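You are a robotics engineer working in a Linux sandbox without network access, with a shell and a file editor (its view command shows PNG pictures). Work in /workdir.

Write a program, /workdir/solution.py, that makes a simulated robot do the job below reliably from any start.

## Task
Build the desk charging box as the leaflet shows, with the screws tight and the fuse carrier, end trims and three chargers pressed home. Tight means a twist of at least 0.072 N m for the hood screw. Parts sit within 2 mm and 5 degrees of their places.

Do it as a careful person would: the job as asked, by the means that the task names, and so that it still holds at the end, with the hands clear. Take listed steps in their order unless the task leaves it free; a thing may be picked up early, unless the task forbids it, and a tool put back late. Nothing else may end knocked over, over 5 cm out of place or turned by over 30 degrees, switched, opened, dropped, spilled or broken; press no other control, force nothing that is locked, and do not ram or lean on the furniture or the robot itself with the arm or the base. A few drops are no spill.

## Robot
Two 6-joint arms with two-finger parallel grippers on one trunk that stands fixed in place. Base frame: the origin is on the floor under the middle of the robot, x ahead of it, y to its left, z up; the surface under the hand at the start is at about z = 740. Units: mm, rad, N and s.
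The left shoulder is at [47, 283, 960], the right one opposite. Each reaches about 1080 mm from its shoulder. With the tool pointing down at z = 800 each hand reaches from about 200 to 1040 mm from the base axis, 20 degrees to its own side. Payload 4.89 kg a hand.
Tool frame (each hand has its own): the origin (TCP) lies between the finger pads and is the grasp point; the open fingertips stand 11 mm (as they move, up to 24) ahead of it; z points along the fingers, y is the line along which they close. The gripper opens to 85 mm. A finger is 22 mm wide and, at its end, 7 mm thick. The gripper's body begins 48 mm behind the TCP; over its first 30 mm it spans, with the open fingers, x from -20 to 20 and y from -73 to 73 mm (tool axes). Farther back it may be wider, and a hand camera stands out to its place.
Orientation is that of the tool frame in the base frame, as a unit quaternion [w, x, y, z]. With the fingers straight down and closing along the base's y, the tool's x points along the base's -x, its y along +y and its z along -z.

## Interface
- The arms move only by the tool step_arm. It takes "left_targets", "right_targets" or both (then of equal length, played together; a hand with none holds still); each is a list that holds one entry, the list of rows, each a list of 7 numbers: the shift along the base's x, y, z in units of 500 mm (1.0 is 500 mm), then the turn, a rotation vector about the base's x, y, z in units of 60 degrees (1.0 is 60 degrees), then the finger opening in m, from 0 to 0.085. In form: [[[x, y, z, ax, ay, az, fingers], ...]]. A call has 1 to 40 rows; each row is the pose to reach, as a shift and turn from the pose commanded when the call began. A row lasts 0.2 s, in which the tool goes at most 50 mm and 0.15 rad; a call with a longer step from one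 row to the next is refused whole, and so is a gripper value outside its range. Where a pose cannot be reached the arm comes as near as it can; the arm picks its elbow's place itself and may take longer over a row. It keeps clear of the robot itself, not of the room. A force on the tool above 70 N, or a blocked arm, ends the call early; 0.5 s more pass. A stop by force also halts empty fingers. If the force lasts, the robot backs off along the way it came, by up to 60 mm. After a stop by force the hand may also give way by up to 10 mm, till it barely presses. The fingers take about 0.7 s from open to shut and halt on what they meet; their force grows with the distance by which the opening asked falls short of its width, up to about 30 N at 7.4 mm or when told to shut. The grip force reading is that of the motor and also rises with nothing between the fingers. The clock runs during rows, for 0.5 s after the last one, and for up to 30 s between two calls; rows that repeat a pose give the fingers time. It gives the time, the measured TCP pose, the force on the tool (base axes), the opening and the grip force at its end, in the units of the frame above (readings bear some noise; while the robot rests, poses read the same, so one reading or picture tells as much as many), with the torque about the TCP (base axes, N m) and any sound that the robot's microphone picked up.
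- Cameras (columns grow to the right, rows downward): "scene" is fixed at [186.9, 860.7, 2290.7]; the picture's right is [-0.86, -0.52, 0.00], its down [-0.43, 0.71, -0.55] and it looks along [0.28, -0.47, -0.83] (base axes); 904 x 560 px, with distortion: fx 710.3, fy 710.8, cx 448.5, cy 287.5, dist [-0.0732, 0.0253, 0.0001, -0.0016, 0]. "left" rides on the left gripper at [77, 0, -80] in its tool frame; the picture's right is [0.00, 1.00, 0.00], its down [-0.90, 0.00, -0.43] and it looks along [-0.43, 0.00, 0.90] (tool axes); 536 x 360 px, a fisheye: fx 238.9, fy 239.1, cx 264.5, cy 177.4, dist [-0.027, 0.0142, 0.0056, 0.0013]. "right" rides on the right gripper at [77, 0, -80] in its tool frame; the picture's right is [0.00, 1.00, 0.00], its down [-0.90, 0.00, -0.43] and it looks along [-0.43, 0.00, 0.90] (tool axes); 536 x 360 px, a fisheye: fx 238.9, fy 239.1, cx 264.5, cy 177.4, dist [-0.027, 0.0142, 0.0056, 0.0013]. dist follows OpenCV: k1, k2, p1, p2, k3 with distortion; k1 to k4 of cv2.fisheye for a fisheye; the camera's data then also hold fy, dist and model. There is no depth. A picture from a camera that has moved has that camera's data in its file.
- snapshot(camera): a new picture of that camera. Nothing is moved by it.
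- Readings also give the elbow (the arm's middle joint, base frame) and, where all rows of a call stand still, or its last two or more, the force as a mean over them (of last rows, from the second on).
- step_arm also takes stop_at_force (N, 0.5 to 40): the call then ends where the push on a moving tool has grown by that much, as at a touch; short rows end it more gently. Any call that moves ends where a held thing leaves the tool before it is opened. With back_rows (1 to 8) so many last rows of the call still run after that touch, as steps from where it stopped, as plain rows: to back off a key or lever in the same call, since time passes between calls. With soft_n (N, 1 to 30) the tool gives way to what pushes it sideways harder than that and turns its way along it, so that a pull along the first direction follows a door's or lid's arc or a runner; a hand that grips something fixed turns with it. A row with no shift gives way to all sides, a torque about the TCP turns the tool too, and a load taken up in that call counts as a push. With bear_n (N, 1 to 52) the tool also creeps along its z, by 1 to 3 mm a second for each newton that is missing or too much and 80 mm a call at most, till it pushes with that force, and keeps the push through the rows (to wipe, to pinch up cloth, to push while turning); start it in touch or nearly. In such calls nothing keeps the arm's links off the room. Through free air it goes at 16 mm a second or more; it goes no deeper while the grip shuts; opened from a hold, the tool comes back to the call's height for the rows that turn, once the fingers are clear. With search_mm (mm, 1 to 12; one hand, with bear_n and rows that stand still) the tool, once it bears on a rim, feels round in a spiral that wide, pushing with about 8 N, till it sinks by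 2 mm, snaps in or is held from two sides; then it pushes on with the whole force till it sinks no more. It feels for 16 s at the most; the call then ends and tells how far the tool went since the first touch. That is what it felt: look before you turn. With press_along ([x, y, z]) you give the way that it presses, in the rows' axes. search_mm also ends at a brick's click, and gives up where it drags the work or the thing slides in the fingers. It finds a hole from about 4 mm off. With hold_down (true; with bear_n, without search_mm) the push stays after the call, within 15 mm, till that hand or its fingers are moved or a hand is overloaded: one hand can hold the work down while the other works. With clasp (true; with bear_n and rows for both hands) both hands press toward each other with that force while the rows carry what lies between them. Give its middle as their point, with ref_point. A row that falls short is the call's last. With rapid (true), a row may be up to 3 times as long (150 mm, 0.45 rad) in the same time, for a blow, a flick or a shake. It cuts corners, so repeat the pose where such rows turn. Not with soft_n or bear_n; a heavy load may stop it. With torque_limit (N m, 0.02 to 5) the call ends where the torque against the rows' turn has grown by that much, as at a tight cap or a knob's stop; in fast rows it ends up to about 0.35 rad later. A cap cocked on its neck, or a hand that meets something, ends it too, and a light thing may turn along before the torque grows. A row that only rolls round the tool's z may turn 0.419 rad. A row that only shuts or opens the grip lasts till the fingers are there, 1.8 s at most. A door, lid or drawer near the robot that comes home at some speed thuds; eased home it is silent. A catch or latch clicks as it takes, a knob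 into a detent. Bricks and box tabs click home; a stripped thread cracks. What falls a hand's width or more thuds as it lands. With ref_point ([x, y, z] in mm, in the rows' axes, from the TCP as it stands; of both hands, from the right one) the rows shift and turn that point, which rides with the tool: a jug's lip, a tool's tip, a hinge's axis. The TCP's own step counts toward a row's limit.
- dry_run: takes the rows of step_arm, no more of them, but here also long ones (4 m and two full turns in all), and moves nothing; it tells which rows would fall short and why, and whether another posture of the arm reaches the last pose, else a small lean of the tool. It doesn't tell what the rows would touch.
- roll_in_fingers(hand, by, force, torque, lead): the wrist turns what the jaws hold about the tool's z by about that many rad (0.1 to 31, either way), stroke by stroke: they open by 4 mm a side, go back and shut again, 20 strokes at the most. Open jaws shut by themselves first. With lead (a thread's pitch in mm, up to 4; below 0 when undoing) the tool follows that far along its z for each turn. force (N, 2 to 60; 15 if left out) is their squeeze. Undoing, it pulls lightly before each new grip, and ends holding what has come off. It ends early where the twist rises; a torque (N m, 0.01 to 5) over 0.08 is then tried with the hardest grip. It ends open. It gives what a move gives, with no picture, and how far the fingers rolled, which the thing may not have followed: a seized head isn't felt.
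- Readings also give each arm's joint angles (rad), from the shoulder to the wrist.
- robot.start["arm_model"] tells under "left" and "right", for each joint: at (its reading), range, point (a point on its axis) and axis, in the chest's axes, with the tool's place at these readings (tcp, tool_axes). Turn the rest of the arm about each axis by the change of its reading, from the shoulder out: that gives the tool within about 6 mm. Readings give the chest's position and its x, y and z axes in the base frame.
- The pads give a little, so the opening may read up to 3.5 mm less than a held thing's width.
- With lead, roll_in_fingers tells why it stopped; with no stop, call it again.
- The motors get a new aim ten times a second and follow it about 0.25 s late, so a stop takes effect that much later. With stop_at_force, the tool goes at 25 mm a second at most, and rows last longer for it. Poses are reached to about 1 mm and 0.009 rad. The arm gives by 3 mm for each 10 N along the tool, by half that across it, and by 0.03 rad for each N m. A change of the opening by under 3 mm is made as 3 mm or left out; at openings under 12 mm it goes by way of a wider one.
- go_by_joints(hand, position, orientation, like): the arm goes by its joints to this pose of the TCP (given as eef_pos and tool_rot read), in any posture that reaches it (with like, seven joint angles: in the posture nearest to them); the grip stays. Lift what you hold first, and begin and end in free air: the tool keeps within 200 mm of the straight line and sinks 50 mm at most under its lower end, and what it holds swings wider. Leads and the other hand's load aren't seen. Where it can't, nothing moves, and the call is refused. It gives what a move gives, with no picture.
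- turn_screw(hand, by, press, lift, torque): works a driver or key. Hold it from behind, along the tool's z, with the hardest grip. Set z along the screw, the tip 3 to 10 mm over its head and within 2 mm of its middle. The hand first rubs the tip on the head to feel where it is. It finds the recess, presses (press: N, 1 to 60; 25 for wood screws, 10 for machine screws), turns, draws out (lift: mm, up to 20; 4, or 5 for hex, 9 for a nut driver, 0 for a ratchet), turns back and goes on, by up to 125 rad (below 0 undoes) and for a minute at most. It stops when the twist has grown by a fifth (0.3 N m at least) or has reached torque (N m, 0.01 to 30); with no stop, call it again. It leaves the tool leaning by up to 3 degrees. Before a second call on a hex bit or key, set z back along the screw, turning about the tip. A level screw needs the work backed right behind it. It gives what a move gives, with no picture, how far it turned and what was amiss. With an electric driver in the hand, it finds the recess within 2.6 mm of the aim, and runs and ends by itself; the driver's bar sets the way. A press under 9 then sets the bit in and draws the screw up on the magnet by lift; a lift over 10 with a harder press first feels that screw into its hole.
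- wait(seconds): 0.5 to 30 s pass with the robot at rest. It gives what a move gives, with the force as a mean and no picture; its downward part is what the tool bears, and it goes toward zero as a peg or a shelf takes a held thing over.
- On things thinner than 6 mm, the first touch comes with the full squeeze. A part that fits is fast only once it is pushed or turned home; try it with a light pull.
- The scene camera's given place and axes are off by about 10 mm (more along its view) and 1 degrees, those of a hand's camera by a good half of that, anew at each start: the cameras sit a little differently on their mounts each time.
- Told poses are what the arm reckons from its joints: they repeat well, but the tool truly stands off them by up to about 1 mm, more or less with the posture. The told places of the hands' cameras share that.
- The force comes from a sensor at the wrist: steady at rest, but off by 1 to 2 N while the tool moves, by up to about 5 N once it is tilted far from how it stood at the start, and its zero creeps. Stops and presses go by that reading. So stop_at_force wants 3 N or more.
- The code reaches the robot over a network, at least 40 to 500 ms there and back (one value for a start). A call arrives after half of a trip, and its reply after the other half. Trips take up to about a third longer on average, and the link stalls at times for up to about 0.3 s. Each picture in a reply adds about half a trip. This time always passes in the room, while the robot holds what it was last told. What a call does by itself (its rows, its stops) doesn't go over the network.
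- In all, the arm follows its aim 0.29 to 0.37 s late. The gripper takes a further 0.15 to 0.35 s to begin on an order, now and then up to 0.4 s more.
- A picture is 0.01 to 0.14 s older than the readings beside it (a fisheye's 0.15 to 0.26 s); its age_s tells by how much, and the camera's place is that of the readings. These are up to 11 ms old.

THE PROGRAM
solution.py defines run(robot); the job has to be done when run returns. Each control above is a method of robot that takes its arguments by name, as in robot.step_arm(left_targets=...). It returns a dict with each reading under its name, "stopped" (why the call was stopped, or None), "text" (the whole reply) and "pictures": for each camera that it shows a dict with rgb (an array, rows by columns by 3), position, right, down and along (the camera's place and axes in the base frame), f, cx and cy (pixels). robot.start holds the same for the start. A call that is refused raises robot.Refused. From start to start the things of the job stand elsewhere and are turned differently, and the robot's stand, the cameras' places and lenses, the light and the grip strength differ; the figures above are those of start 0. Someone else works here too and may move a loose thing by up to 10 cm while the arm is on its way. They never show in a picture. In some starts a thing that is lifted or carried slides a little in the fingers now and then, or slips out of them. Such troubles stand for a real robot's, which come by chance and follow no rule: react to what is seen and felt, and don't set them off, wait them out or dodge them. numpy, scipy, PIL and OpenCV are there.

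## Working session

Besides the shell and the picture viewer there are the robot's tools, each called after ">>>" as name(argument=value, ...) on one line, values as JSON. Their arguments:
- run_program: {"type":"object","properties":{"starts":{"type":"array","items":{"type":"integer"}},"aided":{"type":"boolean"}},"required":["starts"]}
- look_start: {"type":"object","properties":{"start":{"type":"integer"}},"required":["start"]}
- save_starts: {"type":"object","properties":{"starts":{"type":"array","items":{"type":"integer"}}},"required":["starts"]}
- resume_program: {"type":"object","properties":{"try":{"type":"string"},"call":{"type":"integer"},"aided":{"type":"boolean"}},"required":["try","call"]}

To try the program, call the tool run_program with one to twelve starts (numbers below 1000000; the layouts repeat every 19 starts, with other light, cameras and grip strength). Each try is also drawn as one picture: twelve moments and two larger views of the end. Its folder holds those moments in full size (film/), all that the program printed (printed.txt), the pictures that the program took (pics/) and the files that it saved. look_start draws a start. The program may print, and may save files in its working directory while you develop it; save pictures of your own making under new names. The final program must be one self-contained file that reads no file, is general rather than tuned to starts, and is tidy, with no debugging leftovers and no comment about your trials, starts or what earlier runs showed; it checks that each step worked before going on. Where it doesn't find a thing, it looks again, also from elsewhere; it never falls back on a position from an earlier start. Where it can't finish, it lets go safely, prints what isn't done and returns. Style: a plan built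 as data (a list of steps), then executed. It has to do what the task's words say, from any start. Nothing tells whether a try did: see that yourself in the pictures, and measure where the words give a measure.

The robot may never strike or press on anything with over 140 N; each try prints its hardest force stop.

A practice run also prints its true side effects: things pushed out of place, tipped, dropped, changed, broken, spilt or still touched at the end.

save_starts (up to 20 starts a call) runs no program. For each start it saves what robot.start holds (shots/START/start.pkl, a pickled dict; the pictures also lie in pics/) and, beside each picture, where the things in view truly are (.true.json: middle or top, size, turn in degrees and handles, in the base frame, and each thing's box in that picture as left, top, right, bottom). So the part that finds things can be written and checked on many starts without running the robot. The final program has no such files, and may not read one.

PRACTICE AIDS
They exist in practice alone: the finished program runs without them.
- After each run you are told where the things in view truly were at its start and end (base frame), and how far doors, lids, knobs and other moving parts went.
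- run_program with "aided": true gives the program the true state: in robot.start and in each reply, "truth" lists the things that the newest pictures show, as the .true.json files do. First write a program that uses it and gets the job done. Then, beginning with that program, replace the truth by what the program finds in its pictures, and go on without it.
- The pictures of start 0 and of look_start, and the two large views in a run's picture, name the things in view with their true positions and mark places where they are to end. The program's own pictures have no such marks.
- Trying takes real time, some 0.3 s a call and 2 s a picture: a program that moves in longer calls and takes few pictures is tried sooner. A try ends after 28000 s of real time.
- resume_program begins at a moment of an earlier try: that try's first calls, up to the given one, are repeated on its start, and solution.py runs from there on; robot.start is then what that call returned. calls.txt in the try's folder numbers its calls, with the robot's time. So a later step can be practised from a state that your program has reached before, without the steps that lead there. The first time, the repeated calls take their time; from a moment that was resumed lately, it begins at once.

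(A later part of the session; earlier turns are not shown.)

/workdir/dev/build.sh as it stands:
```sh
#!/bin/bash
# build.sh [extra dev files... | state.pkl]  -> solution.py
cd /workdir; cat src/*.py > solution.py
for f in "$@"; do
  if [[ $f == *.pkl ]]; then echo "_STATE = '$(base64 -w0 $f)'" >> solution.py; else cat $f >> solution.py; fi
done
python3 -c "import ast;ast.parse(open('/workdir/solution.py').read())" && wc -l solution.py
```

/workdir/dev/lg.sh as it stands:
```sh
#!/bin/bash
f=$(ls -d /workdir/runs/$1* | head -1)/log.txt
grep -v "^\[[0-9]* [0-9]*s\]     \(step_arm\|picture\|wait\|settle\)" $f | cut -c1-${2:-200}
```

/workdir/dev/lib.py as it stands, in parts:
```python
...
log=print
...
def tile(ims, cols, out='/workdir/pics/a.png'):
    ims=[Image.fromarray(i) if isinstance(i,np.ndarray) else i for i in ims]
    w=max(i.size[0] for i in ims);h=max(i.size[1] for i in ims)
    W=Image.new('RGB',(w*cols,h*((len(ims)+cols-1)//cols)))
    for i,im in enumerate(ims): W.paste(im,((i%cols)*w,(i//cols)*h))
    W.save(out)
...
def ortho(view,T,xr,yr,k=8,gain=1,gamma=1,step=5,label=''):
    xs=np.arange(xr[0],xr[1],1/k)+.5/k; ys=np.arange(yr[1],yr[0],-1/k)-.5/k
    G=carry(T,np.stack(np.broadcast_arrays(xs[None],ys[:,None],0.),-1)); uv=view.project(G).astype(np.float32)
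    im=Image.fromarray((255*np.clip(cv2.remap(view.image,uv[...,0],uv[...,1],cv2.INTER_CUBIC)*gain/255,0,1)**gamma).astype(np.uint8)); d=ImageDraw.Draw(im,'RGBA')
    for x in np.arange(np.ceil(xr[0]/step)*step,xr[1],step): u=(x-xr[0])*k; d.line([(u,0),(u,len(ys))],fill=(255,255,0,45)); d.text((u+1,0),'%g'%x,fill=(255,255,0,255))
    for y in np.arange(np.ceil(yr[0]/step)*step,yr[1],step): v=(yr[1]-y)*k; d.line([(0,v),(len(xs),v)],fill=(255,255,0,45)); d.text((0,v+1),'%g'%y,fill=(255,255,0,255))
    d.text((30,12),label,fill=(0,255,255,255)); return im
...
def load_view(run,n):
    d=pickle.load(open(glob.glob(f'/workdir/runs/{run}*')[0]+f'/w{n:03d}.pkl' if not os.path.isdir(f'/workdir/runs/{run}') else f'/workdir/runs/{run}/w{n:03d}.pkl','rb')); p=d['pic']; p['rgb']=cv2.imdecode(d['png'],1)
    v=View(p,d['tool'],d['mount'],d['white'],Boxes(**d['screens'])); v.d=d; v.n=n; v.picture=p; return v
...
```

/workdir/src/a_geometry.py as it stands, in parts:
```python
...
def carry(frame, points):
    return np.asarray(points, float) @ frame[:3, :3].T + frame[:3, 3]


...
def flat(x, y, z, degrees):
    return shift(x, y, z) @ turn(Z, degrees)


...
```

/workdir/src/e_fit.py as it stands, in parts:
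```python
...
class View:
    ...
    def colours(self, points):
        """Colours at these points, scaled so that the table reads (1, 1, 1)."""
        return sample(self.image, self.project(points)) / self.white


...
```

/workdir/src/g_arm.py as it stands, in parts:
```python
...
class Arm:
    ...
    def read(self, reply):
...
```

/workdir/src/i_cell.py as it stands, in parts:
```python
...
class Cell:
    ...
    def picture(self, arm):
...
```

```bash
cd /workdir; cat dev/hooks.py dev/full.py dev/ed.py dev/lib.py
```

```text
# ======== dev hooks
import time as _time, pickle as _pickle, traceback as _tb, os as _os
np.set_printoptions(suppress=True, linewidth=200, precision=2)
_T0 = _time.time(); _N = [0, 0]; _LOG = open('log.txt', 'w'); _TRUTH = {}
def log(*a):
    print('[%d %.0fs]' % (_N[0], _time.time() - _T0), *a, file=_LOG, flush=True)
def desc(T): return '%s y%.1f t%.1f' % (T[:3, 3].round(1), heading(T), tilt(T))
def rel(A, B):
    r = inverse(A) @ B; return '%s %s' % (r[:3, 3].round(2), np.degrees(rotation_vector(r)).round(1))
class _Spy:
    def __init__(s, r): s._r = r; s.start = r.start; s.Refused = r.Refused; s.seen = list(r.start.get('truth') or []); s.truth = []
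    def __getattr__(s, k):
        f = getattr(s._r, k)
        def g(**kw):
            o = f(**kw); _N[0] += 1; s.last = o
            if o.get('truth'): s.truth = o['truth']; s.seen = o['truth'] + [t for t in getattr(s, 'seen', []) if all(t['name'] != u['name'] or np.linalg.norm(np.subtract(t['centre'], u['centre'])) > 8 for u in o['truth'])]
            if k == 'snapshot': return o
            h = kw.get('hand') or ('left' if 'left_targets' in kw else 'right' if 'right_targets' in kw else None)
            opt = {a: b for a, b in kw.items() if not a.endswith('_targets')}
            n = len(kw[h + '_targets'][0]) if k == 'step_arm' else ''
            extra = [l for l in o['text'].split('\n') if l and not l.startswith(('left_', 'right_', 'chest', 'time', 'truth')) and 'joints allow' not in l]
            hs = [h] if h else ['left', 'right']
            log('   ', k, n, opt or '', *['%s %s F%s M%s w%s g%s' % (h[0], o[h + '_eef_pos'], o[h + '_wrist_force'], o[h + '_wrist_torque'], o[h + '_gripper_width'], o[h + '_grasp_force']) for h in hs if h + '_eef_pos' in o], 't', o.get('time'), ('STOP ' + str(o['stopped'])) if o['stopped'] else '', ' | '.join(extra)[:600])
            return o
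        return g
_picture = Cell.picture
def _pic(self, arm):
    v = _picture(self, arm); v.n = _N[1]; _N[1] += 1
    p = dict(v.picture); p['rgb'] = None
    _pickle.dump(dict(pic=p, png=cv2.imencode('.png', v.picture['rgb'])[1], tool=v.tool, mount=arm.mount, white=arm.white, hand=arm.name, screens=vars(v.screens), opening=arm.opening,
        things=[(t.kind, t.place) for t in self.lying()], held=[(a.held.kind, a.tool @ inverse(a.grip)) for a in self.arms if a.held is not None], truth=getattr(self.robot, 'truth', None), call=_N[0]), open('w%03d.pkl' % v.n, 'wb'))
    log('    picture', v.n, arm.name)
    return v
Cell.picture = _pic
_STATE = None
def snap(c, **extra):
    idx = lambda t: None if t is None else c.things.index(t)
    d = dict(things=[{k: v for k, v in vars(t).items() if k != 'views'} for t in c.things], room=vars(c.room),
        arms=[dict(mount=a.mount, white=a.white, asked=a.asked, held=idx(a.held), grip=a.grip, width=a.width) for a in c.arms],
        start={k: c.robot.start[k] for k in ('arm_model', 'chest position')}, extra=extra, call=_N[0],
        more={k: v for k, v in vars(c).items() if k not in ('robot', 'left', 'right', 'arms', 'things', 'room') and k in ('table','driver_home','surveyed')})
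    _pickle.dump(d, open('state_%04d.pkl' % _N[0], 'wb')); log('snap', _N[0], extra)
def restore(robot, cls):
    import base64
    d = _pickle.loads(base64.b64decode(_STATE)); robot.start = {**d['start'], **robot.start}; _N[0] = d['call']
    c = cls(robot); c.room = Boxes(**d['room']); c.things = [Thing(**t) for t in d['things']]; vars(c).update(d.get('more', {}))
    for a, s in zip(c.arms, d['arms']):
        vars(a).update(s); a.held = None if s['held'] is None else c.things[s['held']]
    c.extra = d['extra']
    return c

_NAME={'charging box foot':'foot','green busbar':'green bar','brown busbar':'brown bar','blue busbar':'blue bar','fuse block':'fuse block','switch module':'switch','socket module':'socket','usb module':'usb','window hood':'hood','fuse carrier':'fuse carrier','hood screw':'screw','end trim':'trim','cube charger':'charger'}
def versus(c, t):
    """how a thing's believed pose differs from the nearest truth seen"""
    T = [u for u in c.robot.seen if _NAME.get(u['name']) == t.kind]
    if not T: return 'no truth'
    u = min(T, key=lambda u: np.linalg.norm(u['centre'] - t.centre)); k = 360 // len(t.shape.twins)
    return 'd%s yaw %.0f tilt %.0f/%.0f' % ((t.centre - u['centre']).round(1), (heading(t.place) - u['yaw'] + k / 2) % k - k / 2, tilt(t.place), u['tilt'])


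def log_done(c, step):
    if step.action == 'survey':
        for t in c.things:
            if t.kind in _NAME.values(): log('VS', t.kind, versus(c, t))
    elif step.kind: log('DONE', step, versus(c, c.seated(step)))
    snap(c)
def run(robot):
    robot = _Spy(robot); c = restore(robot, Builder) if _STATE else Builder(robot)
    try:
        left = c.build(PLAN); c.finish(); print('LEFT %d' % len(left) if left else 'BUILT'); log('END', len(left))
    except Exception:
        log(_tb.format_exc()); print(_tb.format_exc()[-300:])
    snap(c)
def edit(p, *pairs):
    p='/workdir/'+p; s=open(p).read()
    for a,b in pairs:
        if isinstance(a,tuple):
            i=s.index(a[0]); j=s.index(a[1],i+1) if a[1] else len(s); s=s[:i]+b+s[j:]
        else:
            assert s.count(a)>=1,(p,a); s=s.replace(a,b)
    open(p,'w').write(s)
"""loads src/*.py into one namespace, plus offline helpers"""
import glob, pickle, os, json, time
for _f in sorted(glob.glob('/workdir/src/*.py')):
    exec(compile(open(_f).read(), _f, 'exec'))
log=print
def rel(A, B):
    r = inverse(A) @ B; return '%s %s' % (r[:3, 3].round(2), np.degrees(rotation_vector(r)).round(1))
from PIL import Image, ImageDraw
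np.set_printoptions(suppress=True, linewidth=170, precision=2)
def tile(ims, cols, out='/workdir/pics/a.png'):
    ims=[Image.fromarray(i) if isinstance(i,np.ndarray) else i for i in ims]
    w=max(i.size[0] for i in ims);h=max(i.size[1] for i in ims)
    W=Image.new('RGB',(w*cols,h*((len(ims)+cols-1)//cols)))
    for i,im in enumerate(ims): W.paste(im,((i%cols)*w,(i//cols)*h))
    W.save(out)
def q2R(q): return Rotation.from_quat([q[1], q[2], q[3], q[0]]).as_matrix()
def table_white(pics):
    px=np.concatenate([p['rgb'][20:200:3,90:440:3].reshape(-1,3) for p in pics]).astype(float)
    ch=px/px.sum(1,keepdims=True).clip(1); ok=(abs(ch-1/3).max(1)<0.06)&(px.mean(1)>70)
    return np.median(px[ok],0)
def old_views(run):
    V=[pickle.load(open(f,'rb')) for f in sorted(glob.glob(f'/workdir/runs/{run}/v*.pkl'))]
    out=[None]*len(V)
    for h in ('left','right'):
        ids=[i for i,v in enumerate(V) if v['cam']==h]
        if not ids: continue
        m=find_mount([V[i]['pic'] for i in ids[:4]]); w=table_white([V[i]['pic'] for i in ids])
        for i in ids:
            p=V[i]['pic']; R=Rotation.from_matrix(np.column_stack([p['right'],p['down'],p['along']])).as_matrix()@MOUNT[:3,:3].T
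            T=pose(R,V[i]['p']); out[i]=View(p,T,m,w,gripper_boxes(85).grown(1).at(T)); out[i].truth=V[i]['truth']; out[i].hand=h
    return out
class Zoom:
    def __init__(s, view, P, half, size=420, gain=1, gamma=1, up=None):
        w=unit(np.asarray(P,float)-view.eye); r=unit(np.cross(w,up if up is not None else (Z if abs(w[2])<.97 else X))); u=np.cross(r,w)
        s.view=view; s.P=np.asarray(P,float); s.r=r; s.u=u; s.w=w; s.k=size/2/half; s.size=size
        t=(np.arange(size)+.5-size/2)/s.k; G=s.P+t[None,:,None]*r-t[:,None,None]*u; uv=view.project(G).astype(np.float32)
        im=cv2.remap(view.image,uv[...,0],uv[...,1],cv2.INTER_CUBIC)
        s.im=Image.fromarray((255*np.clip(im*gain/255,0,1)**gamma).astype(np.uint8)); s.d=ImageDraw.Draw(s.im)
    def px(s,Q):
        d=np.asarray(Q,float)-s.view.eye; q=s.view.eye+d*((s.P-s.view.eye)@s.w/(d@s.w))[...,None]-s.P
        return np.stack([q@s.r,-q@s.u],-1)*s.k+s.size/2
    def shape(s,shape,T,others=None,col=(0,255,0)):
        for x,y in s.px(carry(T,Edges(shape,T,s.view,others).points)): s.d.rectangle([x-1,y-1,x,y],fill=col)
        return s
    def text(s,t): s.d.text((3,3),str(t),fill=(255,255,0)); return s
def ortho(view,T,xr,yr,k=8,gain=1,gamma=1,step=5,label=''):
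    xs=np.arange(xr[0],xr[1],1/k)+.5/k; ys=np.arange(yr[1],yr[0],-1/k)-.5/k
    G=carry(T,np.stack(np.broadcast_arrays(xs[None],ys[:,None],0.),-1)); uv=view.project(G).astype(np.float32)
    im=Image.fromarray((255*np.clip(cv2.remap(view.image,uv[...,0],uv[...,1],cv2.INTER_CUBIC)*gain/255,0,1)**gamma).astype(np.uint8)); d=ImageDraw.Draw(im,'RGBA')
    for x in np.arange(np.ceil(xr[0]/step)*step,xr[1],step): u=(x-xr[0])*k; d.line([(u,0),(u,len(ys))],fill=(255,255,0,45)); d.text((u+1,0),'%g'%x,fill=(255,255,0,255))
    for y in np.arange(np.ceil(yr[0]/step)*step,yr[1],step): v=(yr[1]-y)*k; d.line([(0,v),(len(xs),v)],fill=(255,255,0,45)); d.text((0,v+1),'%g'%y,fill=(255,255,0,255))
    d.text((30,12),label,fill=(0,255,255,255)); return im
def desc(T): return 'p %s yaw %.1f tilt %.1f'%(T[:3,3].round(1),heading(T),tilt(T))
def load_view(run,n):
    d=pickle.load(open(glob.glob(f'/workdir/runs/{run}*')[0]+f'/w{n:03d}.pkl' if not os.path.isdir(f'/workdir/runs/{run}') else f'/workdir/runs/{run}/w{n:03d}.pkl','rb')); p=d['pic']; p['rgb']=cv2.imdecode(d['png'],1)
    v=View(p,d['tool'],d['mount'],d['white'],Boxes(**d['screens'])); v.d=d; v.n=n; v.picture=p; return v
def load_views(run):
    r=run if os.path.isdir(f'/workdir/runs/{run}') else os.path.basename(glob.glob(f'/workdir/runs/{run}*')[0])
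    return [load_view(r,n) for n in range(len(glob.glob(f'/workdir/runs/{r}/w*.pkl')))]
def offline(state, cls=None, start=None):
    d=pickle.load(open(state,'rb')); s=int(state.split('_start')[1].split('/')[0]) if start is None else start
    class R: start=pickle.load(open(f'/workdir/shots/{s%19}/start.pkl','rb'))
    c=(cls or Fitter)(R); c.room=Boxes(**d['room']); c.things=[Thing(**t) for t in d['things']]; vars(c).update(d.get('more', {}))
    for a,st in zip(c.arms,d['arms']):
        vars(a).update(st); a.held=None if st['held'] is None else c.things[st['held']]
        a.tool=c.home(a); a.joints=a.solve(a.tool)
    return c
def draw_screw(z,T,col=(0,255,0)):
    n=z.size; yy,xx=np.mgrid[:n,:n]; m=np.zeros((n,n),np.uint8)
    for b,(x,y) in zip(BEADS,z.px(carry(T,BEADS[:,:3]))): m|=((xx-x)**2+(yy-y)**2<(b[3]*z.k)**2)
    for cnt in cv2.findContours(m,cv2.RETR_LIST,cv2.CHAIN_APPROX_NONE)[0]:
        for x,y in cnt[::3,0]: z.d.point((int(x),int(y)),fill=col)
    return z
NAME={'charging box foot':'foot','green busbar':'green bar','brown busbar':'brown bar','blue busbar':'blue bar','fuse block':'fuse block','switch module':'switch','socket module':'socket','usb module':'usb','window hood':'hood','fuse carrier':'fuse carrier','hood screw':'screw','end trim':'trim','cube charger':'charger'}
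def all_truth(V):
    out={}
    for v in V:
        for t in v.d['truth'] or []: out[(t['name'],*np.round(np.array(t['centre'][:2])/3))]=dict(t,kind=NAME.get(t['name'],t['name']))
    return list(out.values())
def survey_views(run):
    V=load_views(run); out=[]
    for h in ('right','left'):
        W=[v for v in V if v.d['hand']==h]; m=find_mount([v.picture for v in W[:4]])
        N=[View(v.picture,v.tool,m,(1,1,1),v.screens) for v in W]; w=table_grey(N[:4])
        for n,v in zip(N,W): n.white=w.astype(np.float32); n.d=v.d; n.n=v.n; n.picture=v.picture
        out+=N
    return sorted(out,key=lambda v:v.n)
```

```bash
cd /workdir; dev/build.sh dev/hooks.py dev/full.py
```

```text
2703 solution.py
```

>>> run_program(starts=[0,1,2], aided=true)

```text
start 0: the program ran to its end; ended at 524 s after 237 calls; force stops 0; side effects: none; picture: runs/029_start0/film.png
truly, at the start (base frame, mm): charging box foot middle [672.0, 4.0, 762.0], turned -94.0 degrees; green busbar middle [797.0, -15.0, 767.0], turned -90.0 degrees; brown busbar middle [833.0, -15.0, 771.0], turned -90.0 degrees; blue busbar middle [869.0, -15.0, 771.0], turned -90.0 degrees; fuse block middle [685.0, 438.0, 761.0], turned -110.0 degrees; switch module middle [744.0, 365.0, 774.0], turned -91.0 degrees; socket module middle [676.0, 358.0, 772.0], turned -128.0 degrees; socket module middle [924.0, 361.0, 772.0], turned -175.0 degrees; socket module middle [918.0, 203.0, 768.0], turned -79.0 degrees; usb module middle [769.0, 297.0, 772.0], turned 105.0 degrees; window hood middle [933.0, -15.0, 775.0], turned -90.0 degrees; fuse carrier middle [797.0, 226.0, 756.0], turned -87.0 degrees; hood screw middle [651.0, -459.0, 743.0], turned 125.0 degrees; end trim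 middle [746.0, -302.0, 758.0], turned 0.0 degrees; end trim middle [746.0, -397.0, 758.0], turned 0.0 degrees; cube charger middle [826.0, -295.0, 778.0], turned -90.0 degrees
truly, at the end (base frame, mm): charging box foot middle [672.0, 4.0, 762.0], turned -94.0 degrees; green busbar middle [669.0, -30.0, 753.0], turned -94.0 degrees; brown busbar middle [833.0, -15.0, 771.0], turned -90.0 degrees; blue busbar middle [869.0, -15.0, 771.0], turned -90.0 degrees; fuse block middle [685.0, 438.0, 761.0], turned -110.0 degrees; switch module middle [744.0, 365.0, 774.0], turned -91.0 degrees; socket module middle [676.0, 358.0, 772.0], turned -128.0 degrees; socket module middle [924.0, 361.0, 772.0], turned -175.0 degrees; socket module middle [918.0, 203.0, 768.0], turned -79.0 degrees; usb module middle [769.0, 297.0, 772.0], turned 105.0 degrees; window hood middle [933.0, -15.0, 775.0], turned -90.0 degrees; fuse carrier middle [797.0, 226.0, 756.0], turned -87.0 degrees; end trim middle [746.0, -302.0, 758.0], turned 0.0 degrees; end trim middle [746.0, -397.0, 758.0], turned 0.0 degrees; cube charger middle [826.0, -295.0, 778.0], turned -90.0 degrees; cube charger middle [826.0, -363.0, 778.0], turned -90.0 degrees
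fit green bar: the green bar does not sit in its seat
fit green bar: the green bar does not show where it was
fit green bar: the green bar does not show where it was
fit green bar: the green bar does not show where it was
fit green bar: the green bar does not show clearly
fit green bar: the green bar does not show clearly
fit green bar: the green bar does not show where it was
LEFT 30

start 1: the program ran to its end; ended at 773 s after 323 calls; force stops 0; side effects: none; picture: runs/029_start1/film.png
truly, at the start (base frame, mm): charging box foot middle [600.0, -14.0, 762.0], turned -92.0 degrees; green busbar middle [697.0, -15.0, 767.0], turned -90.0 degrees; brown busbar middle [733.0, -15.0, 771.0], turned -90.0 degrees; blue busbar middle [769.0, -15.0, 771.0], turned -90.0 degrees; fuse block middle [729.0, 235.0, 765.0], turned -178.0 degrees; switch module middle [707.0, 418.0, 774.0], turned 36.0 degrees; socket module middle [801.0, 438.0, 766.0], turned 144.0 degrees; socket module middle [811.0, 349.0, 772.0], turned 52.0 degrees; socket module middle [564.0, 315.0, 766.0], turned -86.0 degrees; usb module middle [644.0, 294.0, 772.0], turned -95.0 degrees; window hood middle [833.0, -15.0, 775.0], turned -90.0 degrees; fuse carrier middle [562.0, 217.0, 754.0], turned -102.0 degrees; hood screw middle [680.0, -294.0, 755.0], turned 54.0 degrees; hood screw middle [590.0, -314.0, 760.0], turned -90.0 degrees; hood screw middle [676.0, -339.0, 755.0], turned -144.0 degrees; hood screw middle [582.0, -486.0, 743.0], turned -38.0 degrees
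truly, at the end (base frame, mm): charging box foot middle [600.0, -14.0, 762.0], turned -92.0 degrees; green busbar middle [599.0, -48.0, 753.0], turned -92.0 degrees; brown busbar middle [586.0, -46.0, 760.0], turned -92.0 degrees; blue busbar middle [769.0, -15.0, 771.0], turned -90.0 degrees; fuse block middle [729.0, 235.0, 765.0], turned -178.0 degrees; switch module middle [707.0, 418.0, 774.0], turned 36.0 degrees; socket module middle [801.0, 438.0, 766.0], turned 144.0 degrees; socket module middle [811.0, 349.0, 772.0], turned 52.0 degrees; socket module middle [564.0, 315.0, 766.0], turned -86.0 degrees; usb module middle [644.0, 294.0, 772.0], turned -95.0 degrees; window hood middle [833.0, -15.0, 775.0], turned -90.0 degrees; fuse carrier middle [562.0, 217.0, 754.0], turned -102.0 degrees; hood screw middle [680.0, -294.0, 755.0], turned 54.0 degrees; hood screw middle [590.0, -314.0, 760.0], turned -90.0 degrees; hood screw middle [676.0, -339.0, 755.0], turned -144.0 degrees; hood screw middle [582.0, -486.0, 743.0], turned -38.0 degrees
fit green bar: the green bar does not show where it was
fit green bar: the green bar does not show where it was
fit green bar: the green bar does not show clearly
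fit blue bar: the blue bar does not show where it was
fit blue bar: the blue bar does not show where it was
fit blue bar: the blue bar does not show clearly
fit blue bar: the blue bar does not show clearly
fit blue bar: the blue bar does not show where it was
fit blue bar: the blue bar does not show where it was
fit blue bar: the blue bar does not show clearly
LEFT 28

start 2: the program ran to its end; ended at 724 s after 297 calls; force stops 0; side effects: none; picture: runs/029_start2/film.png
truly, at the start (base frame, mm): charging box foot middle [562.0, 67.0, 762.0], turned 109.0 degrees; green busbar middle [747.0, 35.0, 767.0], turned -90.0 degrees; brown busbar middle [783.0, 35.0, 771.0], turned -90.0 degrees; blue busbar middle [819.0, 35.0, 771.0], turned -90.0 degrees; fuse block middle [823.0, 474.0, 765.0], turned -43.0 degrees; switch module middle [664.0, 402.0, 774.0], turned -67.0 degrees; socket module middle [676.0, 503.0, 766.0], turned 136.0 degrees; socket module middle [810.0, 366.0, 772.0], turned 85.0 degrees; socket module middle [831.0, 255.0, 766.0], turned -98.0 degrees; usb module middle [745.0, 330.0, 772.0], turned -90.0 degrees; window hood middle [883.0, 35.0, 775.0], turned -90.0 degrees; fuse carrier middle [689.0, 302.0, 758.0], turned 82.0 degrees; hood screw middle [629.0, -385.0, 756.0], turned 113.0 degrees; end trim middle [701.0, -227.0, 758.0], turned -132.0 degrees; end trim middle [697.0, -345.0, 758.0], turned 0.0 degrees; cube charger middle [777.0, -242.0, 778.0], turned -90.0 degrees
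truly, at the end (base frame, mm): charging box foot middle [562.0, 67.0, 762.0], turned 109.0 degrees; green busbar middle [551.0, 99.0, 753.0], turned -71.0 degrees; brown busbar middle [562.0, 104.0, 757.0], turned -71.0 degrees; blue busbar middle [819.0, 35.0, 771.0], turned -90.0 degrees; fuse block middle [823.0, 474.0, 765.0], turned -43.0 degrees; switch module middle [664.0, 402.0, 774.0], turned -67.0 degrees; socket module middle [676.0, 503.0, 766.0], turned 136.0 degrees; socket module middle [810.0, 366.0, 772.0], turned 85.0 degrees; socket module middle [831.0, 255.0, 766.0], turned -98.0 degrees; usb module middle [745.0, 330.0, 772.0], turned -90.0 degrees; window hood middle [883.0, 35.0, 775.0], turned -90.0 degrees; fuse carrier middle [689.0, 302.0, 758.0], turned 82.0 degrees; end trim middle [701.0, -227.0, 758.0], turned -132.0 degrees; end trim middle [697.0, -345.0, 758.0], turned 0.0 degrees; cube charger middle [777.0, -242.0, 778.0], turned -90.0 degrees; cube charger middle [777.0, -310.0, 778.0], turned -90.0 degrees
fit brown bar: the brown bar left the fingers
fit blue bar: the blue bar does not show where it was
fit blue bar: the blue bar does not show where it was
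fit blue bar: the blue bar does not show clearly
fit blue bar: the blue bar does not show clearly
fit blue bar: the blue bar does not show where it was
fit blue bar: the blue bar does not show where it was
fit blue bar: the blue bar does not show where it was
LEFT 28
```

```bash
cd /workdir; dev/lg.sh 029_start0 170 | head -120
```

```text
[0 0s] STEP survey None 0
[19 28s] large bar board 0.45 [877.7 -14.6 740. ] y-0.0 t0.0
[19 34s] large module board 0.56 [800.2 330.8 740. ] y3.0 t0.0
[19 41s] large tray 0.49 [ 762.1 -361.1  740. ] y-0.5 t0.0
[19 44s] large stand 0.73 [ 932.4 -309.5  740. ] y0.2 t0.0
[19 56s] large foot 0.67 [671.3   4.7 740. ] y-94.2 t0.0
[19 66s] large hood 0.74 [932.3 -14.6 752. ] y-90.0 t0.3
[19 70s] large green bar 0.63 [798.6 -15.2 757.3] y89.9 t2.2
[19 75s] large brown bar 0.74 [834.2 -14.7 760.1] y90.0 t1.9
[19 80s] large blue bar 0.53 [870.1 -14.7 760.5] y90.4 t2.9
[19 81s] driver 0.65 [ 933.  -309.   740.1] y0.4 t0.3
[19 83s] leaflet 0.80 [978.7 -15.2 740. ] y0.5 t30.0
[19 85s] walls [np.float64(219.9999614434763), np.float64(-649.0496877850956)]
[28 105s]   blob orange 0.74 [685. 438.]
[34 117s] small fuse block 0.77 [685.9 433.4 749.2] y69.5 t21.4
[34 118s]   blob blue 0.82 [766. 296.]
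[38 126s] small usb 0.75 [769.5 297.6 752. ] y-75.0 t0.0
[38 128s]   blob black 0.84 [ 747. -401.]
[44 140s] small switch 0.24 trim 0.77 [ 745.6 -397.2  752. ] y179.6 t0.0
[44 141s]   blob black 0.83 [ 749. -301.]
[48 151s] small switch 0.22 trim 0.73 [ 746.5 -302.2  751.7] y179.7 t3.3
[48 153s]   blob black 0.78 [740. 369.]
[54 164s] small switch 0.68 [744.3 365.2 752. ] y-90.8 t0.0
[54 165s]   blob red 0.80 [797. 227.]
[59 173s] small fuse carrier 0.69 [805.6 217.6 749. ] y88.2 t61.0
[59 175s]   blob white 0.82 [673. 358.]
[64 186s] small charger 0.39 socket 0.76 [676.4 358.8 752. ] y-128.3 t0.0
[64 188s]   blob white 0.78 [ 824. -363.]
[70 209s] small charger 0.85 socket 0.43 [ 826.1 -362.4  754.4] y-90.3 t0.0
[70 211s]   blob white 0.75 [ 817. -431.]
[74 229s] small charger 0.83 socket 0.39 [ 825.5 -430.3  754.2] y-90.2 t0.0
[74 230s]   blob white 0.73 [916. 360.]
[79 253s] small charger 0.39 socket 0.78 [924.5 361.3 752. ] y-175.3 t0.0
[79 255s]   blob white 0.72 [ 829. -293.]
[85 278s] small charger 0.80 socket 0.37 [ 826.4 -294.7  754.3] y-90.4 t0.0
[85 280s]   blob white 0.71 [907. 203.]
[90 295s] small socket 0.60 [914.9 221.7 758.2] y-80.1 t62.5
[90 297s]   blob brass 0.54 [ 688. -282.]
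[96 308s] small screw 0.93 [ 689.7 -281.6  752. ] y-7.3 t0.0
[96 309s]   blob brass 0.52 [ 689. -349.]
[100 315s] small screw 0.93 [ 689.2 -349.7  752. ] y-109.1 t0.0
[100 317s]   blob brass 0.51 [ 647. -457.]
[105 323s] small screw 0.97 [ 659.4 -459.4  742. ] y176.7 t78.0
[105 325s]   blob brass 0.49 [ 689. -317.]
[109 331s] small screw 0.93 [ 689.  -315.8  752. ] y-177.4 t0.0
[109 331s] VS foot d[-0.7  0.7 -0. ] yaw -0 tilt 0/0
[109 331s] VS hood d[-0.8  0.4 -0. ] yaw 0 tilt 0/0
[109 331s] VS green bar d[ 1.8 -0.1 -4.7] yaw -0 tilt 2/0
[109 331s] VS brown bar d[ 1.   0.3 -2. ] yaw 0 tilt 2/0
[109 331s] VS blue bar d[ 0.7  0.2 -1.5] yaw 0 tilt 3/0
[109 331s] VS fuse block d[0.5 0.1 0.3] yaw -0 tilt 21/22
[109 331s] VS fuse carrier d[0.1 1.  0. ] yaw -5 tilt 61/56
[109 331s] VS switch d[0.3 0.2 0.5] yaw 0 tilt 0/0
[109 331s] VS socket d[0.4 0.8 0.5] yaw -0 tilt 0/0
[109 331s] VS socket d[0.5 0.3 0.5] yaw -0 tilt 0/0
[109 331s] VS socket d[ 0.4  0.8 -0.3] yaw -1 tilt 63/63
[109 331s] VS usb d[0.5 0.6 0.5] yaw -0 tilt 0/0
[109 331s] VS trim d[-0.4 -0.2 -0. ] yaw -0 tilt 0/0
[109 331s] VS trim d[ 0.2 -0.2 -0.3] yaw -0 tilt 3/0
[109 331s] VS charger d[  0.1 -67.4   0.4] yaw -0 tilt 0/0
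[109 331s] VS charger d[  -0.5 -135.3    0.2] yaw -0 tilt 0/0
[109 331s] VS charger d[0.4 0.3 0.3] yaw -0 tilt 0/0
[109 331s] VS screw d[-0.3  0.4 -0. ] yaw 83 tilt 0/0
[109 331s] VS screw d[ 0.2  0.3 -0. ] yaw -19 tilt 0/0
[109 331s] VS screw d[0.6 0.1 0.7] yaw 52 tilt 78/78
[109 331s] VS screw d[-0.   0.2 -0. ] yaw -87 tilt 0/0
[109 331s] snap 109 {}
[109 331s] STEP fit green bar (34, 0.0, 8.0) 0
[113 335s]   box 0.72 [ 0.13  0.63 -0.06] [0.  0.  0.1]
[117 339s] examine green bar 0.40 [801.1 -10.2 752.4] y90.0 t2.5
[117 339s] take green bar right 5.0 [ 0.   0.  28.4] y180.0 t180.0 7.0
[119 341s]   confirm 0.29 [-3.    4.13 -0.22] [0.  0.  0.3]
[124 346s]   firm 0.00 free 0.00 [12.25  0.07  2.77] [  0.2 -14.3  -0.3]
[124 346s]   in hand 0.00 [-0.   -0.01  0.  ] [ 0.  0. -0.]
[126 348s]   firm 0.00 free 0.05 [12.26  0.16 -2.5 ] [  0.1 -10.7  -0.2]
[126 348s]   in hand 0.05 [12.26  0.13 -2.5 ] [  0.1 -10.7  -0.3]
[126 349s]   box 0.72 [-0.09 -0.1  -0.  ] [ 0. -0. -0.]
[129 352s]   firm 0.00 free 0.01 [12.31  0.16 -1.06] [  0.2 -11.3  -0.2]
[129 352s]   in hand 0.00 [-0. -0.  0.] [ 0.  -0.  -0.1]
[129 352s]   box 0.70 [0.11 0.18 0.  ] [-0. -0.  0.]
[130 354s]   touch [-0.1  0.4 -3.9]
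[131 356s]   bear [ 0.   0.5 -4.7] [-2.   0.3  7.3]
[137 361s]   box 0.73 [-0.03 -0.07 -0.04] [ 0. -0. -0.]
[137 361s] SEAT green bar 0.25 at seat 0.24 [ 0.07 -0.44 -0.6 ] [ 0.   0.1 -0.1]
[137 361s] TROUBLE fit green bar the green bar does not sit in its seat
[137 361s] STEP fit green bar (34, 0.0, 8.0) 1
[142 365s] examine green bar 0.21 [668.4 -38.6 743.9] y-94.3 t0.0
[142 365s] searching green bar
[149 374s] large green bar 0.37 [664.7 -28.3 761.3] y85.9 t1.8
[149 376s] large green bar 0.73 [669.  -30.  747.8] y85.8 t1.3
[153 381s] examine green bar 0.69 [670.2 -30.2 745.8] y85.8 t0.0
[153 381s] take green bar right 5.0 [ 0.   0.  28.4] y180.0 t180.0 7.0
[155 383s]   confirm 0.18 [-0.03  0.74 -0.  ] [-0.  -0.   0.4]
[155 383s] TROUBLE fit green bar the green bar does not show where it was
[155 383s] STEP fit green bar (34, 0.0, 8.0) 2
[161 388s] examine green bar 0.21 [669.  -29.4 743.5] y85.8 t0.0
[161 388s] searching green bar
[168 397s] large green bar 0.26 [665.  -28.4 763.9] y85.6 t1.8
[168 399s] large green bar 0.72 [669.1 -30.  747.7] y85.8 t2.2
[172 404s] examine green bar 0.68 [669.6 -29.6 747.1] y85.8 t0.0
[172 404s] take green bar right 5.0 [ 0.   0.  28.4] y180.0 t180.0 7.0
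[174 406s]   confirm 0.22 [-3.06  2.45  0.01] [ 0.  -0.  -1.3]
[174 406s] TROUBLE fit green bar the green bar does not show where it was
[174 406s] STEP fit green bar (34, 0.0, 8.0) 3
[180 410s] examine green bar 0.24 [668.9 -29.4 747. ] y85.8 t0.4
[180 410s] searching green bar
[187 420s] large green bar 0.21 [664.7 -26.  766.5] y86.0 t6.1
[187 422s] large green bar 0.73 [669.5 -29.8 746.9] y85.8 t3.2
[191 427s] examine green bar 0.70 [669.3 -29.5 747.3] y85.8 t0.0
[191 427s] take green bar right 5.0 [ 0.   0.  28.4] y180.0 t180.0 7.0
[193 428s]   confirm 0.22 [-3.35  2.69 -0.01] [ 0.   0.  -1.4]
[193 428s] TROUBLE fit green bar the green bar does not show where it was
[193 428s] STEP fit green bar (34, 0.0, 8.0) 4
[199 433s] examine green bar 0.25 [668.9 -29.6 747.1] y85.8 t0.3
[199 433s] searching green bar
[205 441s] large green bar 0.40 [668.4 -31.3 757.4] y85.7 t0.9
[209 445s] examine green bar 0.22 [668.4 -26.3 760.9] y85.8 t0.0
[209 445s] TROUBLE fit green bar the green bar does not show clearly
[209 445s] STEP fit green bar (34, 0.0, 8.0) 5
[210 446s] searching green bar
```

```bash
cd /workdir; grep -n "picture\|examine\|confirm\|SEAT\|in hand" runs/029_start0/log.txt | sed -n '48,80p' | cut -c1-120
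```

```text
186:[117 339s]     picture 47 right
187:[117 339s] examine green bar 0.40 [801.1 -10.2 752.4] y90.0 t2.5
190:[119 341s]     picture 48 right
191:[119 341s]   confirm 0.29 [-3.    4.13 -0.22] [0.  0.  0.3]
197:[124 346s]     picture 49 right
199:[124 346s]   in hand 0.00 [-0.   -0.01  0.  ] [ 0.  0. -0.]
201:[126 348s]     picture 50 right
203:[126 348s]   in hand 0.05 [12.26  0.13 -2.5 ] [  0.1 -10.7  -0.3]
209:[129 352s]     picture 51 right
211:[129 352s]   in hand 0.00 [-0. -0.  0.] [ 0.  -0.  -0.1]
221:[135 359s]     picture 52 right
223:[137 361s]     picture 53 right
225:[137 361s] SEAT green bar 0.25 at seat 0.24 [ 0.07 -0.44 -0.6 ] [ 0.   0.1 -0.1]
230:[140 364s]     picture 54 right
232:[142 365s]     picture 55 right
233:[142 365s] examine green bar 0.21 [668.4 -38.6 743.9] y-94.3 t0.0
236:[144 367s]     picture 56 right
239:[147 370s]     picture 57 right
241:[149 372s]     picture 58 right
245:[151 379s]     picture 59 right
247:[153 381s]     picture 60 right
248:[153 381s] examine green bar 0.69 [670.2 -30.2 745.8] y85.8 t0.0
251:[155 383s]     picture 61 right
252:[155 383s]   confirm 0.18 [-0.03  0.74 -0.  ] [-0.  -0.   0.4]
258:[159 386s]     picture 62 right
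260:[161 387s]     picture 63 right
261:[161 388s] examine green bar 0.21 [669.  -29.4 743.5] y85.8 t0.0
264:[163 389s]     picture 64 right
267:[166 392s]     picture 65 right
269:[168 395s]     picture 66 right
273:[170 402s]     picture 67 right
275:[172 404s]     picture 68 right
276:[172 404s] examine green bar 0.68 [669.6 -29.6 747.1] y85.8 t0.0
```

```bash
cd /workdir; cat > dev/t6.py <<'E'
exec(open('/workdir/dev/lib.py').read())
import sys
r=sys.argv[1]; ids=list(map(int,sys.argv[2:]))
tile([load_view(r,n).picture['rgb'] for n in ids],3)
E
python3 dev/t6.py 029_start0 46 47 48 49 51 52 53 59 60
```

```text
(no output)
```

View /workdir/pics/a.png

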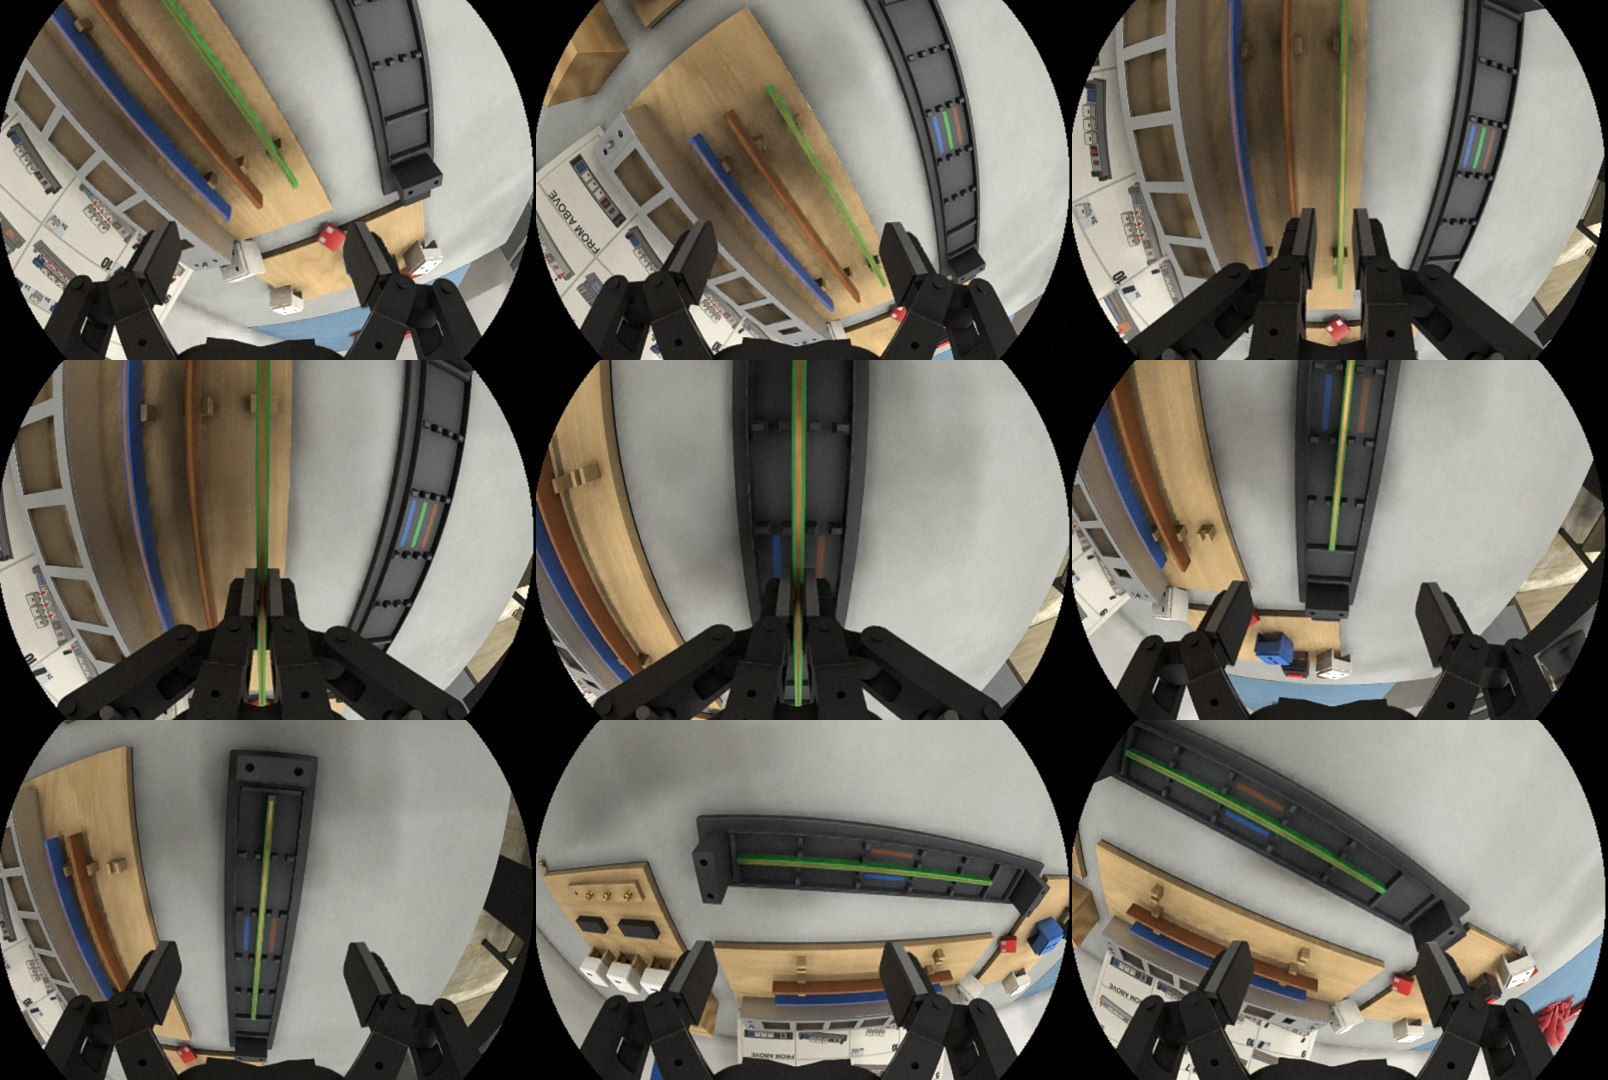

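```bash
cd /workdir; cat > dev/t7.py <<'E'
exec(open('/workdir/dev/lib.py').read())
V={n:load_view('029_start0',n) for n in (46,47,48,52,53,59,60)}
G=flat(669.5,-29.6,758,85.8)
ims=[ortho(V[53],G,(-135,-85),(-12,12),k=12),ortho(V[52],G,(85,135),(-12,12),k=12),ortho(V[59],G,(-135,-85),(-12,12),k=12),ortho(V[60],G,(85,135),(-12,12),k=12)]
for x,z in ((833,780),(869,780)):
    G=flat(x+.5,-14.8,z,90)
    ims+=[ortho(V[46],G,(85,135),(-12,12),k=12),ortho(V[47],G,(-135,-85),(-12,12),k=12)]
tile(ims,2)
for n in (52,53,59,60):
    c=V[n].colours(carry(flat(669.5,-29.6,758,85.8),[(x,0,0) for x in (-80,-40,0,40,80)])); l=np.log(c+.04); print(n,np.c_[l[:,0]-l[:,1],l[:,1]-l[:,2],c.max(1)].T.round(2).tolist())
E
python3 dev/t7.py
```

```text
52 [[-0.05999999865889549, 0.14000000059604645, 0.1899999976158142, 0.2199999988079071, 0.10000000149011612], [-0.0, 0.44999998807907104, 0.41999998688697815, 0.4300000071525574, 0.47999998927116394], [0.27000001072883606, 0.9900000095367432, 1.350000023841858, 1.0399999618530273, 1.090000033378601]]
53 [[0.10000000149011612, 0.11999999731779099, 0.05000000074505806, 0.029999999329447746, -0.05000000074505806], [0.5199999809265137, 0.4399999976158142, 0.4699999988079071, 0.5099999904632568, 0.5199999809265137], [0.6600000262260437, 0.9700000286102295, 0.9599999785423279, 0.800000011920929, 0.75]]
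59 [[0.009999999776482582, 0.029999999329447746, -0.03999999910593033, -0.09000000357627869, -0.09000000357627869], [0.5299999713897705, 0.5600000023841858, 0.5600000023841858, 0.5400000214576721, 0.5299999713897705], [0.6399999856948853, 0.6700000166893005, 0.7400000095367432, 0.75, 0.75]]
60 [[0.019999999552965164, 0.05000000074505806, 0.019999999552965164, -0.009999999776482582, 0.019999999552965164], [0.6000000238418579, 0.6100000143051147, 0.6100000143051147, 0.6499999761581421, 0.5799999833106995], [0.6100000143051147, 0.6499999761581421, 0.6399999856948853, 0.5600000023841858, 0.6499999761581421]]
```

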